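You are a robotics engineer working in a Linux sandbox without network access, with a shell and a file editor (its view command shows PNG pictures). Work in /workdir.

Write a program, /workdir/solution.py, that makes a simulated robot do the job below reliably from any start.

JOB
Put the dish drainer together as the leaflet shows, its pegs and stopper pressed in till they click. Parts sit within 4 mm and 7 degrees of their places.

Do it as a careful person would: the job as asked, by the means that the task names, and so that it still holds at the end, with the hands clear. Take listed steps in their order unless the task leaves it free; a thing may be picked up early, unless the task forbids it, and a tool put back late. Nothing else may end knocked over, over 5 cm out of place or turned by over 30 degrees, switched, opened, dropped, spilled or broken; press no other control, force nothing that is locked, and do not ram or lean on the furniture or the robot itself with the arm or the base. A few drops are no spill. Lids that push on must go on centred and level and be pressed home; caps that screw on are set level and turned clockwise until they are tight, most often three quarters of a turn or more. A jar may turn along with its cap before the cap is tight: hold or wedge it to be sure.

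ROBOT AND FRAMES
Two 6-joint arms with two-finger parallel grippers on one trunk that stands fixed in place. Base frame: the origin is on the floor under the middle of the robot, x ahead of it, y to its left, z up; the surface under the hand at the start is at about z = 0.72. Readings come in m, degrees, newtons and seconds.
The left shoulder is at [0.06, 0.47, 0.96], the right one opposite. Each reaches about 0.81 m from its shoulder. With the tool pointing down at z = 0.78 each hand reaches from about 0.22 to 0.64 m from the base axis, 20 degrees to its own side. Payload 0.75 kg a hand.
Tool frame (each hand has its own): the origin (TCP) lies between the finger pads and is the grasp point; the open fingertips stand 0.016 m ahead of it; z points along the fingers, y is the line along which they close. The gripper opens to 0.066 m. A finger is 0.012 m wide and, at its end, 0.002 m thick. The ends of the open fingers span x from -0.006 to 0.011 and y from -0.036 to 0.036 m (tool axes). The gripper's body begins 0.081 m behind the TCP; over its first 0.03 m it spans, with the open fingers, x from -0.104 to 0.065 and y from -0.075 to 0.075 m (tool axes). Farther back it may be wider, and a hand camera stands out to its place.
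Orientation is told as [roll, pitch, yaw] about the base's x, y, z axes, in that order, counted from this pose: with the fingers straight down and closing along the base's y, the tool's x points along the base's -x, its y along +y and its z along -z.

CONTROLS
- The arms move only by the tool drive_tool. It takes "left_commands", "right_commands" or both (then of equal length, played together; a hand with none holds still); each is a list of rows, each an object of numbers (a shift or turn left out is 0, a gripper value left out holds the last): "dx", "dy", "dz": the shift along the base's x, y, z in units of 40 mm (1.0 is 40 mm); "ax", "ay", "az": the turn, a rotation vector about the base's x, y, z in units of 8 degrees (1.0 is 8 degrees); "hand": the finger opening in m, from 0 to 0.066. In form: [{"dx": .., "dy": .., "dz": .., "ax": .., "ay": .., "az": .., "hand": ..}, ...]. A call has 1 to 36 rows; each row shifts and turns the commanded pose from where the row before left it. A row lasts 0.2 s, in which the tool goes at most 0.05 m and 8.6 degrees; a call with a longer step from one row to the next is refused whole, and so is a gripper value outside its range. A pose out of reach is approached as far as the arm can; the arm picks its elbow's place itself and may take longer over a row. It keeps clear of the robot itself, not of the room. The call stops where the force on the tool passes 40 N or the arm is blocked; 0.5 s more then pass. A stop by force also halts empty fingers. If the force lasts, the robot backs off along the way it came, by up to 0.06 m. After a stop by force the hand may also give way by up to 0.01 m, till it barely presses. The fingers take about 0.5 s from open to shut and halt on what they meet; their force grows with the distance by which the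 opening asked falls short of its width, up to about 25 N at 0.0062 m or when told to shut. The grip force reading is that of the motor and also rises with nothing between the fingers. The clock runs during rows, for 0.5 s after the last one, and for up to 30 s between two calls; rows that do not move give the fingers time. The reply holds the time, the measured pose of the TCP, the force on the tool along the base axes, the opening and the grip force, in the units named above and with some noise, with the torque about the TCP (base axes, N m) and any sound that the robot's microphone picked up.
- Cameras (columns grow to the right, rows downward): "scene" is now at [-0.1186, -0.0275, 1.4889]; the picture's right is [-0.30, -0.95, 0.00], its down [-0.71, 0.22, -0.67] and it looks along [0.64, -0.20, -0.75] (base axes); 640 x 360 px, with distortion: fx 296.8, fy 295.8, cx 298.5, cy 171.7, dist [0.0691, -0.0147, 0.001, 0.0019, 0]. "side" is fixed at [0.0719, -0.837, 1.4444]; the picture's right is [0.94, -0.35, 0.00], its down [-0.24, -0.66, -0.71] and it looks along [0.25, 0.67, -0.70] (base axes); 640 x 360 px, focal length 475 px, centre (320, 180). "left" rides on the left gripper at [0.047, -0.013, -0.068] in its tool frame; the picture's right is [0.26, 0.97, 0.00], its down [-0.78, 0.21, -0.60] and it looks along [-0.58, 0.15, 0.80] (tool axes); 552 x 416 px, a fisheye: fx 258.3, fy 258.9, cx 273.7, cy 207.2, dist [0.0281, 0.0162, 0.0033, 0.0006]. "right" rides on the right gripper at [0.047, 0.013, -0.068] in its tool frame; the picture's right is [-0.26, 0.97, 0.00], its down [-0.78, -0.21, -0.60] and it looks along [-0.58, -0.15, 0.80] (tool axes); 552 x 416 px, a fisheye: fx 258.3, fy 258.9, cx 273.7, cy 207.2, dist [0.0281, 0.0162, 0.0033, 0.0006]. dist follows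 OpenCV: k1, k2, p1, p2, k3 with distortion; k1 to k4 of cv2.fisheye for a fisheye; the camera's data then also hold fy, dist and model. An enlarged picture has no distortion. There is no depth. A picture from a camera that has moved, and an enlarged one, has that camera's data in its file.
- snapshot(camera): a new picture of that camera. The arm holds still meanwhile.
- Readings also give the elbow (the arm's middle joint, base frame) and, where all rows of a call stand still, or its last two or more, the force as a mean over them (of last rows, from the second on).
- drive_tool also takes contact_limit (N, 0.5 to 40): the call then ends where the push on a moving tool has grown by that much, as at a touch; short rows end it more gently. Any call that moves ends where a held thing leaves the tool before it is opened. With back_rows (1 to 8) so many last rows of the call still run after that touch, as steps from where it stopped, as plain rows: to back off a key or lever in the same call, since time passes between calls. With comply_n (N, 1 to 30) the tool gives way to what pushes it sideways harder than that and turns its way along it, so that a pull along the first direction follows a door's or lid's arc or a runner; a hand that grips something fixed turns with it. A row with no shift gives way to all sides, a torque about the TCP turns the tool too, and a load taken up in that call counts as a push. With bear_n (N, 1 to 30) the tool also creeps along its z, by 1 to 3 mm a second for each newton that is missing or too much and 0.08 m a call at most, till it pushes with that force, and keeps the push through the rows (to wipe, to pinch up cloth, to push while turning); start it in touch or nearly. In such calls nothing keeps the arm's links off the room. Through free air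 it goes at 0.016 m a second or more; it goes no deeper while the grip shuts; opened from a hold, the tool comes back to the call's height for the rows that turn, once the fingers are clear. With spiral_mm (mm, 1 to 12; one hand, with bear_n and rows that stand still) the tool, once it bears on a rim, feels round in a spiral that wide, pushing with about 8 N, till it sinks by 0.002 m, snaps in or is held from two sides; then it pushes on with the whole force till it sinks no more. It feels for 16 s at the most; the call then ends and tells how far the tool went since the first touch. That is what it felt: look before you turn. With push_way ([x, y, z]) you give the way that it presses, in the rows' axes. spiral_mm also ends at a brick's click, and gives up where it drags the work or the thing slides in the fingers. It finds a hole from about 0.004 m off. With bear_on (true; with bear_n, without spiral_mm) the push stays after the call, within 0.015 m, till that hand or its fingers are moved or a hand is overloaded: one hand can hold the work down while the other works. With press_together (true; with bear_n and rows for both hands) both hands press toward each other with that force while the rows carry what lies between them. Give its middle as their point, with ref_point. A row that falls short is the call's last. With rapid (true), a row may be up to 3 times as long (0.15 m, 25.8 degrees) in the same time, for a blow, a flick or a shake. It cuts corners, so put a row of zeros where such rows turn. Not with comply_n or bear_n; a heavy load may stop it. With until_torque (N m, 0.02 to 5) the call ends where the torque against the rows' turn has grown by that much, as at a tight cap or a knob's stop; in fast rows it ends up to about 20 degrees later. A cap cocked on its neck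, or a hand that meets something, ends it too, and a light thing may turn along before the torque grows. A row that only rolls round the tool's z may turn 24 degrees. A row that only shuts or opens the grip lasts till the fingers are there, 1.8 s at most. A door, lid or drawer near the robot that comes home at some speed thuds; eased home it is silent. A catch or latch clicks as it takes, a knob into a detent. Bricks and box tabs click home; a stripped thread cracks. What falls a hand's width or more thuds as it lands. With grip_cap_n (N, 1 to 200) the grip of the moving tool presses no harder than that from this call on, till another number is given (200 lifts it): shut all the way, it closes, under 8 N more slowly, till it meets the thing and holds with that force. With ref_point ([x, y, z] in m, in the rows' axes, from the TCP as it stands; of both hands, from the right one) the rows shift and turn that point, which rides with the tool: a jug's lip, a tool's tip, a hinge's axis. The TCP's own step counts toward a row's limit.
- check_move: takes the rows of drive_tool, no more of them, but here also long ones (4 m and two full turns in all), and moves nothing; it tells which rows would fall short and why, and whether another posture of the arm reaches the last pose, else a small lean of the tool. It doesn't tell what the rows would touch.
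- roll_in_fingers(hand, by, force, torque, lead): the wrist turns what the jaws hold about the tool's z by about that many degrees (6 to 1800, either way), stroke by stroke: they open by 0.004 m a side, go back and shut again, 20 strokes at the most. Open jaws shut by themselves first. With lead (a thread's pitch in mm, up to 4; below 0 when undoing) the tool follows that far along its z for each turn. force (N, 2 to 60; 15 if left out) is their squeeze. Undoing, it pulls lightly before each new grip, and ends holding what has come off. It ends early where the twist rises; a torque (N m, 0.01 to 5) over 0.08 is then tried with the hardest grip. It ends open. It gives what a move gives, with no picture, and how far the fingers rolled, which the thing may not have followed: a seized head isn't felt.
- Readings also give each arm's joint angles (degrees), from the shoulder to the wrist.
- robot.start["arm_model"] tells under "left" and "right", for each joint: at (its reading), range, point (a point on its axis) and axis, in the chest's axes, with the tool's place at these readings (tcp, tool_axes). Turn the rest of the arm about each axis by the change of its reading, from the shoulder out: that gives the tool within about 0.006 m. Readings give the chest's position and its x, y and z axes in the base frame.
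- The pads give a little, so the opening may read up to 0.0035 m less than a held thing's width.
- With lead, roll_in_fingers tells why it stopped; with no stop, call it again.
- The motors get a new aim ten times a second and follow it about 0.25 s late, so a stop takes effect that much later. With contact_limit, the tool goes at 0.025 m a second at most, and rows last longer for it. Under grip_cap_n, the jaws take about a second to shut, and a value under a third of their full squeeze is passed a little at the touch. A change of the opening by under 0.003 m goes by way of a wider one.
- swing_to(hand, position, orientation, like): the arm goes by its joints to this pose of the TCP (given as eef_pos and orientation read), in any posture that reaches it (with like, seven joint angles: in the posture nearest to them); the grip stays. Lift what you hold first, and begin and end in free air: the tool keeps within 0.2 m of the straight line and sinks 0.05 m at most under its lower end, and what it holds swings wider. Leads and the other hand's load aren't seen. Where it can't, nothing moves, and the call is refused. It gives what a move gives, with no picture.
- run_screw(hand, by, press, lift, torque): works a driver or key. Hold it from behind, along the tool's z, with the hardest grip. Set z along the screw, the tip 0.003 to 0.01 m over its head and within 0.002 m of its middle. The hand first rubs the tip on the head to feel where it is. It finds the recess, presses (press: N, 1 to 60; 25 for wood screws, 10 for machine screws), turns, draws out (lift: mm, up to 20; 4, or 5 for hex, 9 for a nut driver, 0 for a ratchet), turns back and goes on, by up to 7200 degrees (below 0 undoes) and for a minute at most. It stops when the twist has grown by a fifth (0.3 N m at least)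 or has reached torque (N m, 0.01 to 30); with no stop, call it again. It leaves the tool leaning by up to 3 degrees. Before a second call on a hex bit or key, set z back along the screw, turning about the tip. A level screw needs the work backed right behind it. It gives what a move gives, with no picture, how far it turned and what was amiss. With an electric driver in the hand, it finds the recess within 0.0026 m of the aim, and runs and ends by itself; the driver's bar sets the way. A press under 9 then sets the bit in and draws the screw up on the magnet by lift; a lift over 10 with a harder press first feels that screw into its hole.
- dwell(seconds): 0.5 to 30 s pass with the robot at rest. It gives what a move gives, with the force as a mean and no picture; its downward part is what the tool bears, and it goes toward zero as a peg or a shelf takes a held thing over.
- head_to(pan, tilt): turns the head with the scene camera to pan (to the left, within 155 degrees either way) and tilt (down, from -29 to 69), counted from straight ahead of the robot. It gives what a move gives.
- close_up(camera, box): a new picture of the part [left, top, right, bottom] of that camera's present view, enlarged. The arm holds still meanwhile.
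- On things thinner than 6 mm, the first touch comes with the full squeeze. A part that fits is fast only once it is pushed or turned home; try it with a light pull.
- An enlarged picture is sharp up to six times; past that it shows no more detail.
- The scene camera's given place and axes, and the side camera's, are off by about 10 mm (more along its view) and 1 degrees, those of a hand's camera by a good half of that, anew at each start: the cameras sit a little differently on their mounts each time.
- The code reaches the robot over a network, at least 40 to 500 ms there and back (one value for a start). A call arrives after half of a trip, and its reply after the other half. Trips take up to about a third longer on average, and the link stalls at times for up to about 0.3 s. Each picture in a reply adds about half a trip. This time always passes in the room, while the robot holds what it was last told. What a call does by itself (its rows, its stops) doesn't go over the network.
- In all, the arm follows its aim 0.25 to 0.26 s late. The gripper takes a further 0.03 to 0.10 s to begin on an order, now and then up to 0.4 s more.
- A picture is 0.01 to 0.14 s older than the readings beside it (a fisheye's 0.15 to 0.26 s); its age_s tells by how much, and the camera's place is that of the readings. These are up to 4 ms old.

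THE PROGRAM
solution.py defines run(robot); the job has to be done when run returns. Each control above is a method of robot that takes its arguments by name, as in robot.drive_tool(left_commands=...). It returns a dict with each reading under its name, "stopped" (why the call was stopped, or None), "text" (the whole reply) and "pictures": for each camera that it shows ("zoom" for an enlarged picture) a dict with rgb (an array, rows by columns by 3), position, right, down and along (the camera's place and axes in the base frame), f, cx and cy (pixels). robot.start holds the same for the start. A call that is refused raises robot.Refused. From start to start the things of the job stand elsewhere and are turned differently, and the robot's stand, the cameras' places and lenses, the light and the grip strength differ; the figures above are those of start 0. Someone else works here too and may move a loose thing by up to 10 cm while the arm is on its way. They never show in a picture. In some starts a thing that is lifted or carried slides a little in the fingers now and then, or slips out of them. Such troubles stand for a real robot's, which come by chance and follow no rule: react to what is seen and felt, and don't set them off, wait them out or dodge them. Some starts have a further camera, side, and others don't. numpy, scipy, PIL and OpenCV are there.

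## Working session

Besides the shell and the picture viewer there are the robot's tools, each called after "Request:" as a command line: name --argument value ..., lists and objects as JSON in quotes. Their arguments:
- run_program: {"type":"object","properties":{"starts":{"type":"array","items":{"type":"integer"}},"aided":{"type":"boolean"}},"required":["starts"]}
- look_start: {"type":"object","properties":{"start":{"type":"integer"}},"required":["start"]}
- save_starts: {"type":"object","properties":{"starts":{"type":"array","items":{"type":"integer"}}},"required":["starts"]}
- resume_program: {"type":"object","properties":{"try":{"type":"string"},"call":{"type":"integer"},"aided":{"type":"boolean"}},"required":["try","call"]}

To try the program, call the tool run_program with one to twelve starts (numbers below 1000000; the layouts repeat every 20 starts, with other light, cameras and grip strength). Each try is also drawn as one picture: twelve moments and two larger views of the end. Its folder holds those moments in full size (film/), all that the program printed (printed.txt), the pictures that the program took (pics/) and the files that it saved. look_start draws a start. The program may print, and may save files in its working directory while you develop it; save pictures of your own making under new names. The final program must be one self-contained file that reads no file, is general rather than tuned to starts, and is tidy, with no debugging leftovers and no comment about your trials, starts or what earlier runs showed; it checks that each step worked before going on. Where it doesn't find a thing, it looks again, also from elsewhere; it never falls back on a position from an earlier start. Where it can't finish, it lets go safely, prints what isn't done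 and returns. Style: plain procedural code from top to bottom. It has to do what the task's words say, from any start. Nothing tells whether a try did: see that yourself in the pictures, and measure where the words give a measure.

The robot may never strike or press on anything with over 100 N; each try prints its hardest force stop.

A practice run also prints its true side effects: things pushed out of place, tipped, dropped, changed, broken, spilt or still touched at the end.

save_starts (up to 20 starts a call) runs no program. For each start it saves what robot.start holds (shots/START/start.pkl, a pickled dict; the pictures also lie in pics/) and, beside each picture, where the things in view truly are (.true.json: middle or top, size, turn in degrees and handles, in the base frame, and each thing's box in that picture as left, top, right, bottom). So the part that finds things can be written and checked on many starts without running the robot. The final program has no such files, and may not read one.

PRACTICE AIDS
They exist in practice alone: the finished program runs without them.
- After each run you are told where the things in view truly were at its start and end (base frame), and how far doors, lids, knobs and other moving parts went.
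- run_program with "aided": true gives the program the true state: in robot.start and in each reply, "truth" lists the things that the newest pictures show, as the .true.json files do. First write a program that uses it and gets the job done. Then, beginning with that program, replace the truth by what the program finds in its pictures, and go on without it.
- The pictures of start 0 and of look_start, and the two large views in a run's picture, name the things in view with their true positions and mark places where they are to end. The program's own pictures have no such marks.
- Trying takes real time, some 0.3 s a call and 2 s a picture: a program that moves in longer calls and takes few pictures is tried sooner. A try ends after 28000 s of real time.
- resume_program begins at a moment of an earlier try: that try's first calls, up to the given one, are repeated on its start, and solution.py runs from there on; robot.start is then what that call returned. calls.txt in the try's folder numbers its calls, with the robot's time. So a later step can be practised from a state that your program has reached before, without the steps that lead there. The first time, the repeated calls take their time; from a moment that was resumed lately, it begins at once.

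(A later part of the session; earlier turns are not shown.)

View /workdir/runs/040_start1109/film.png

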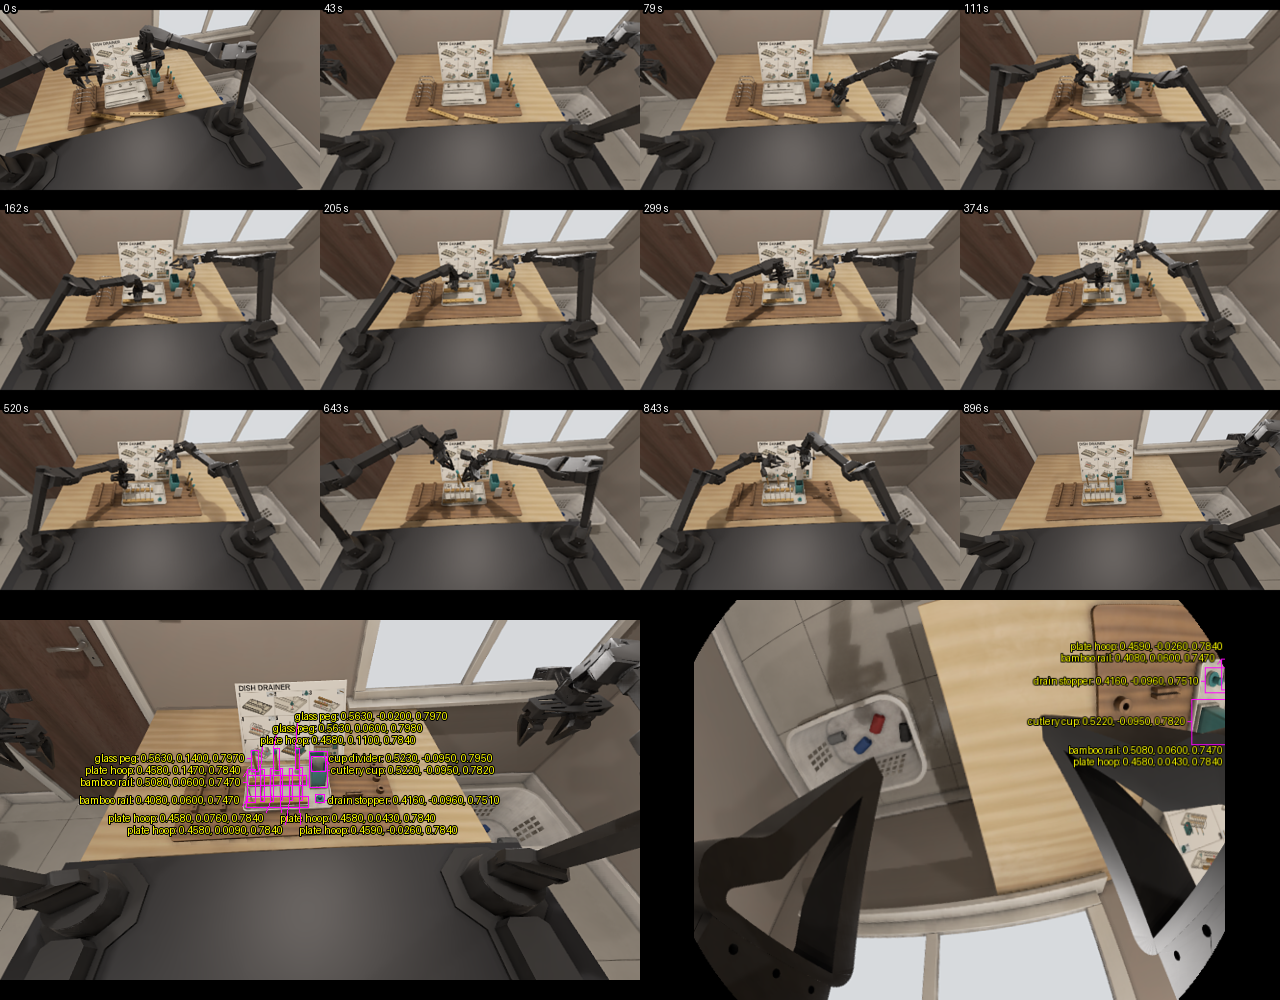

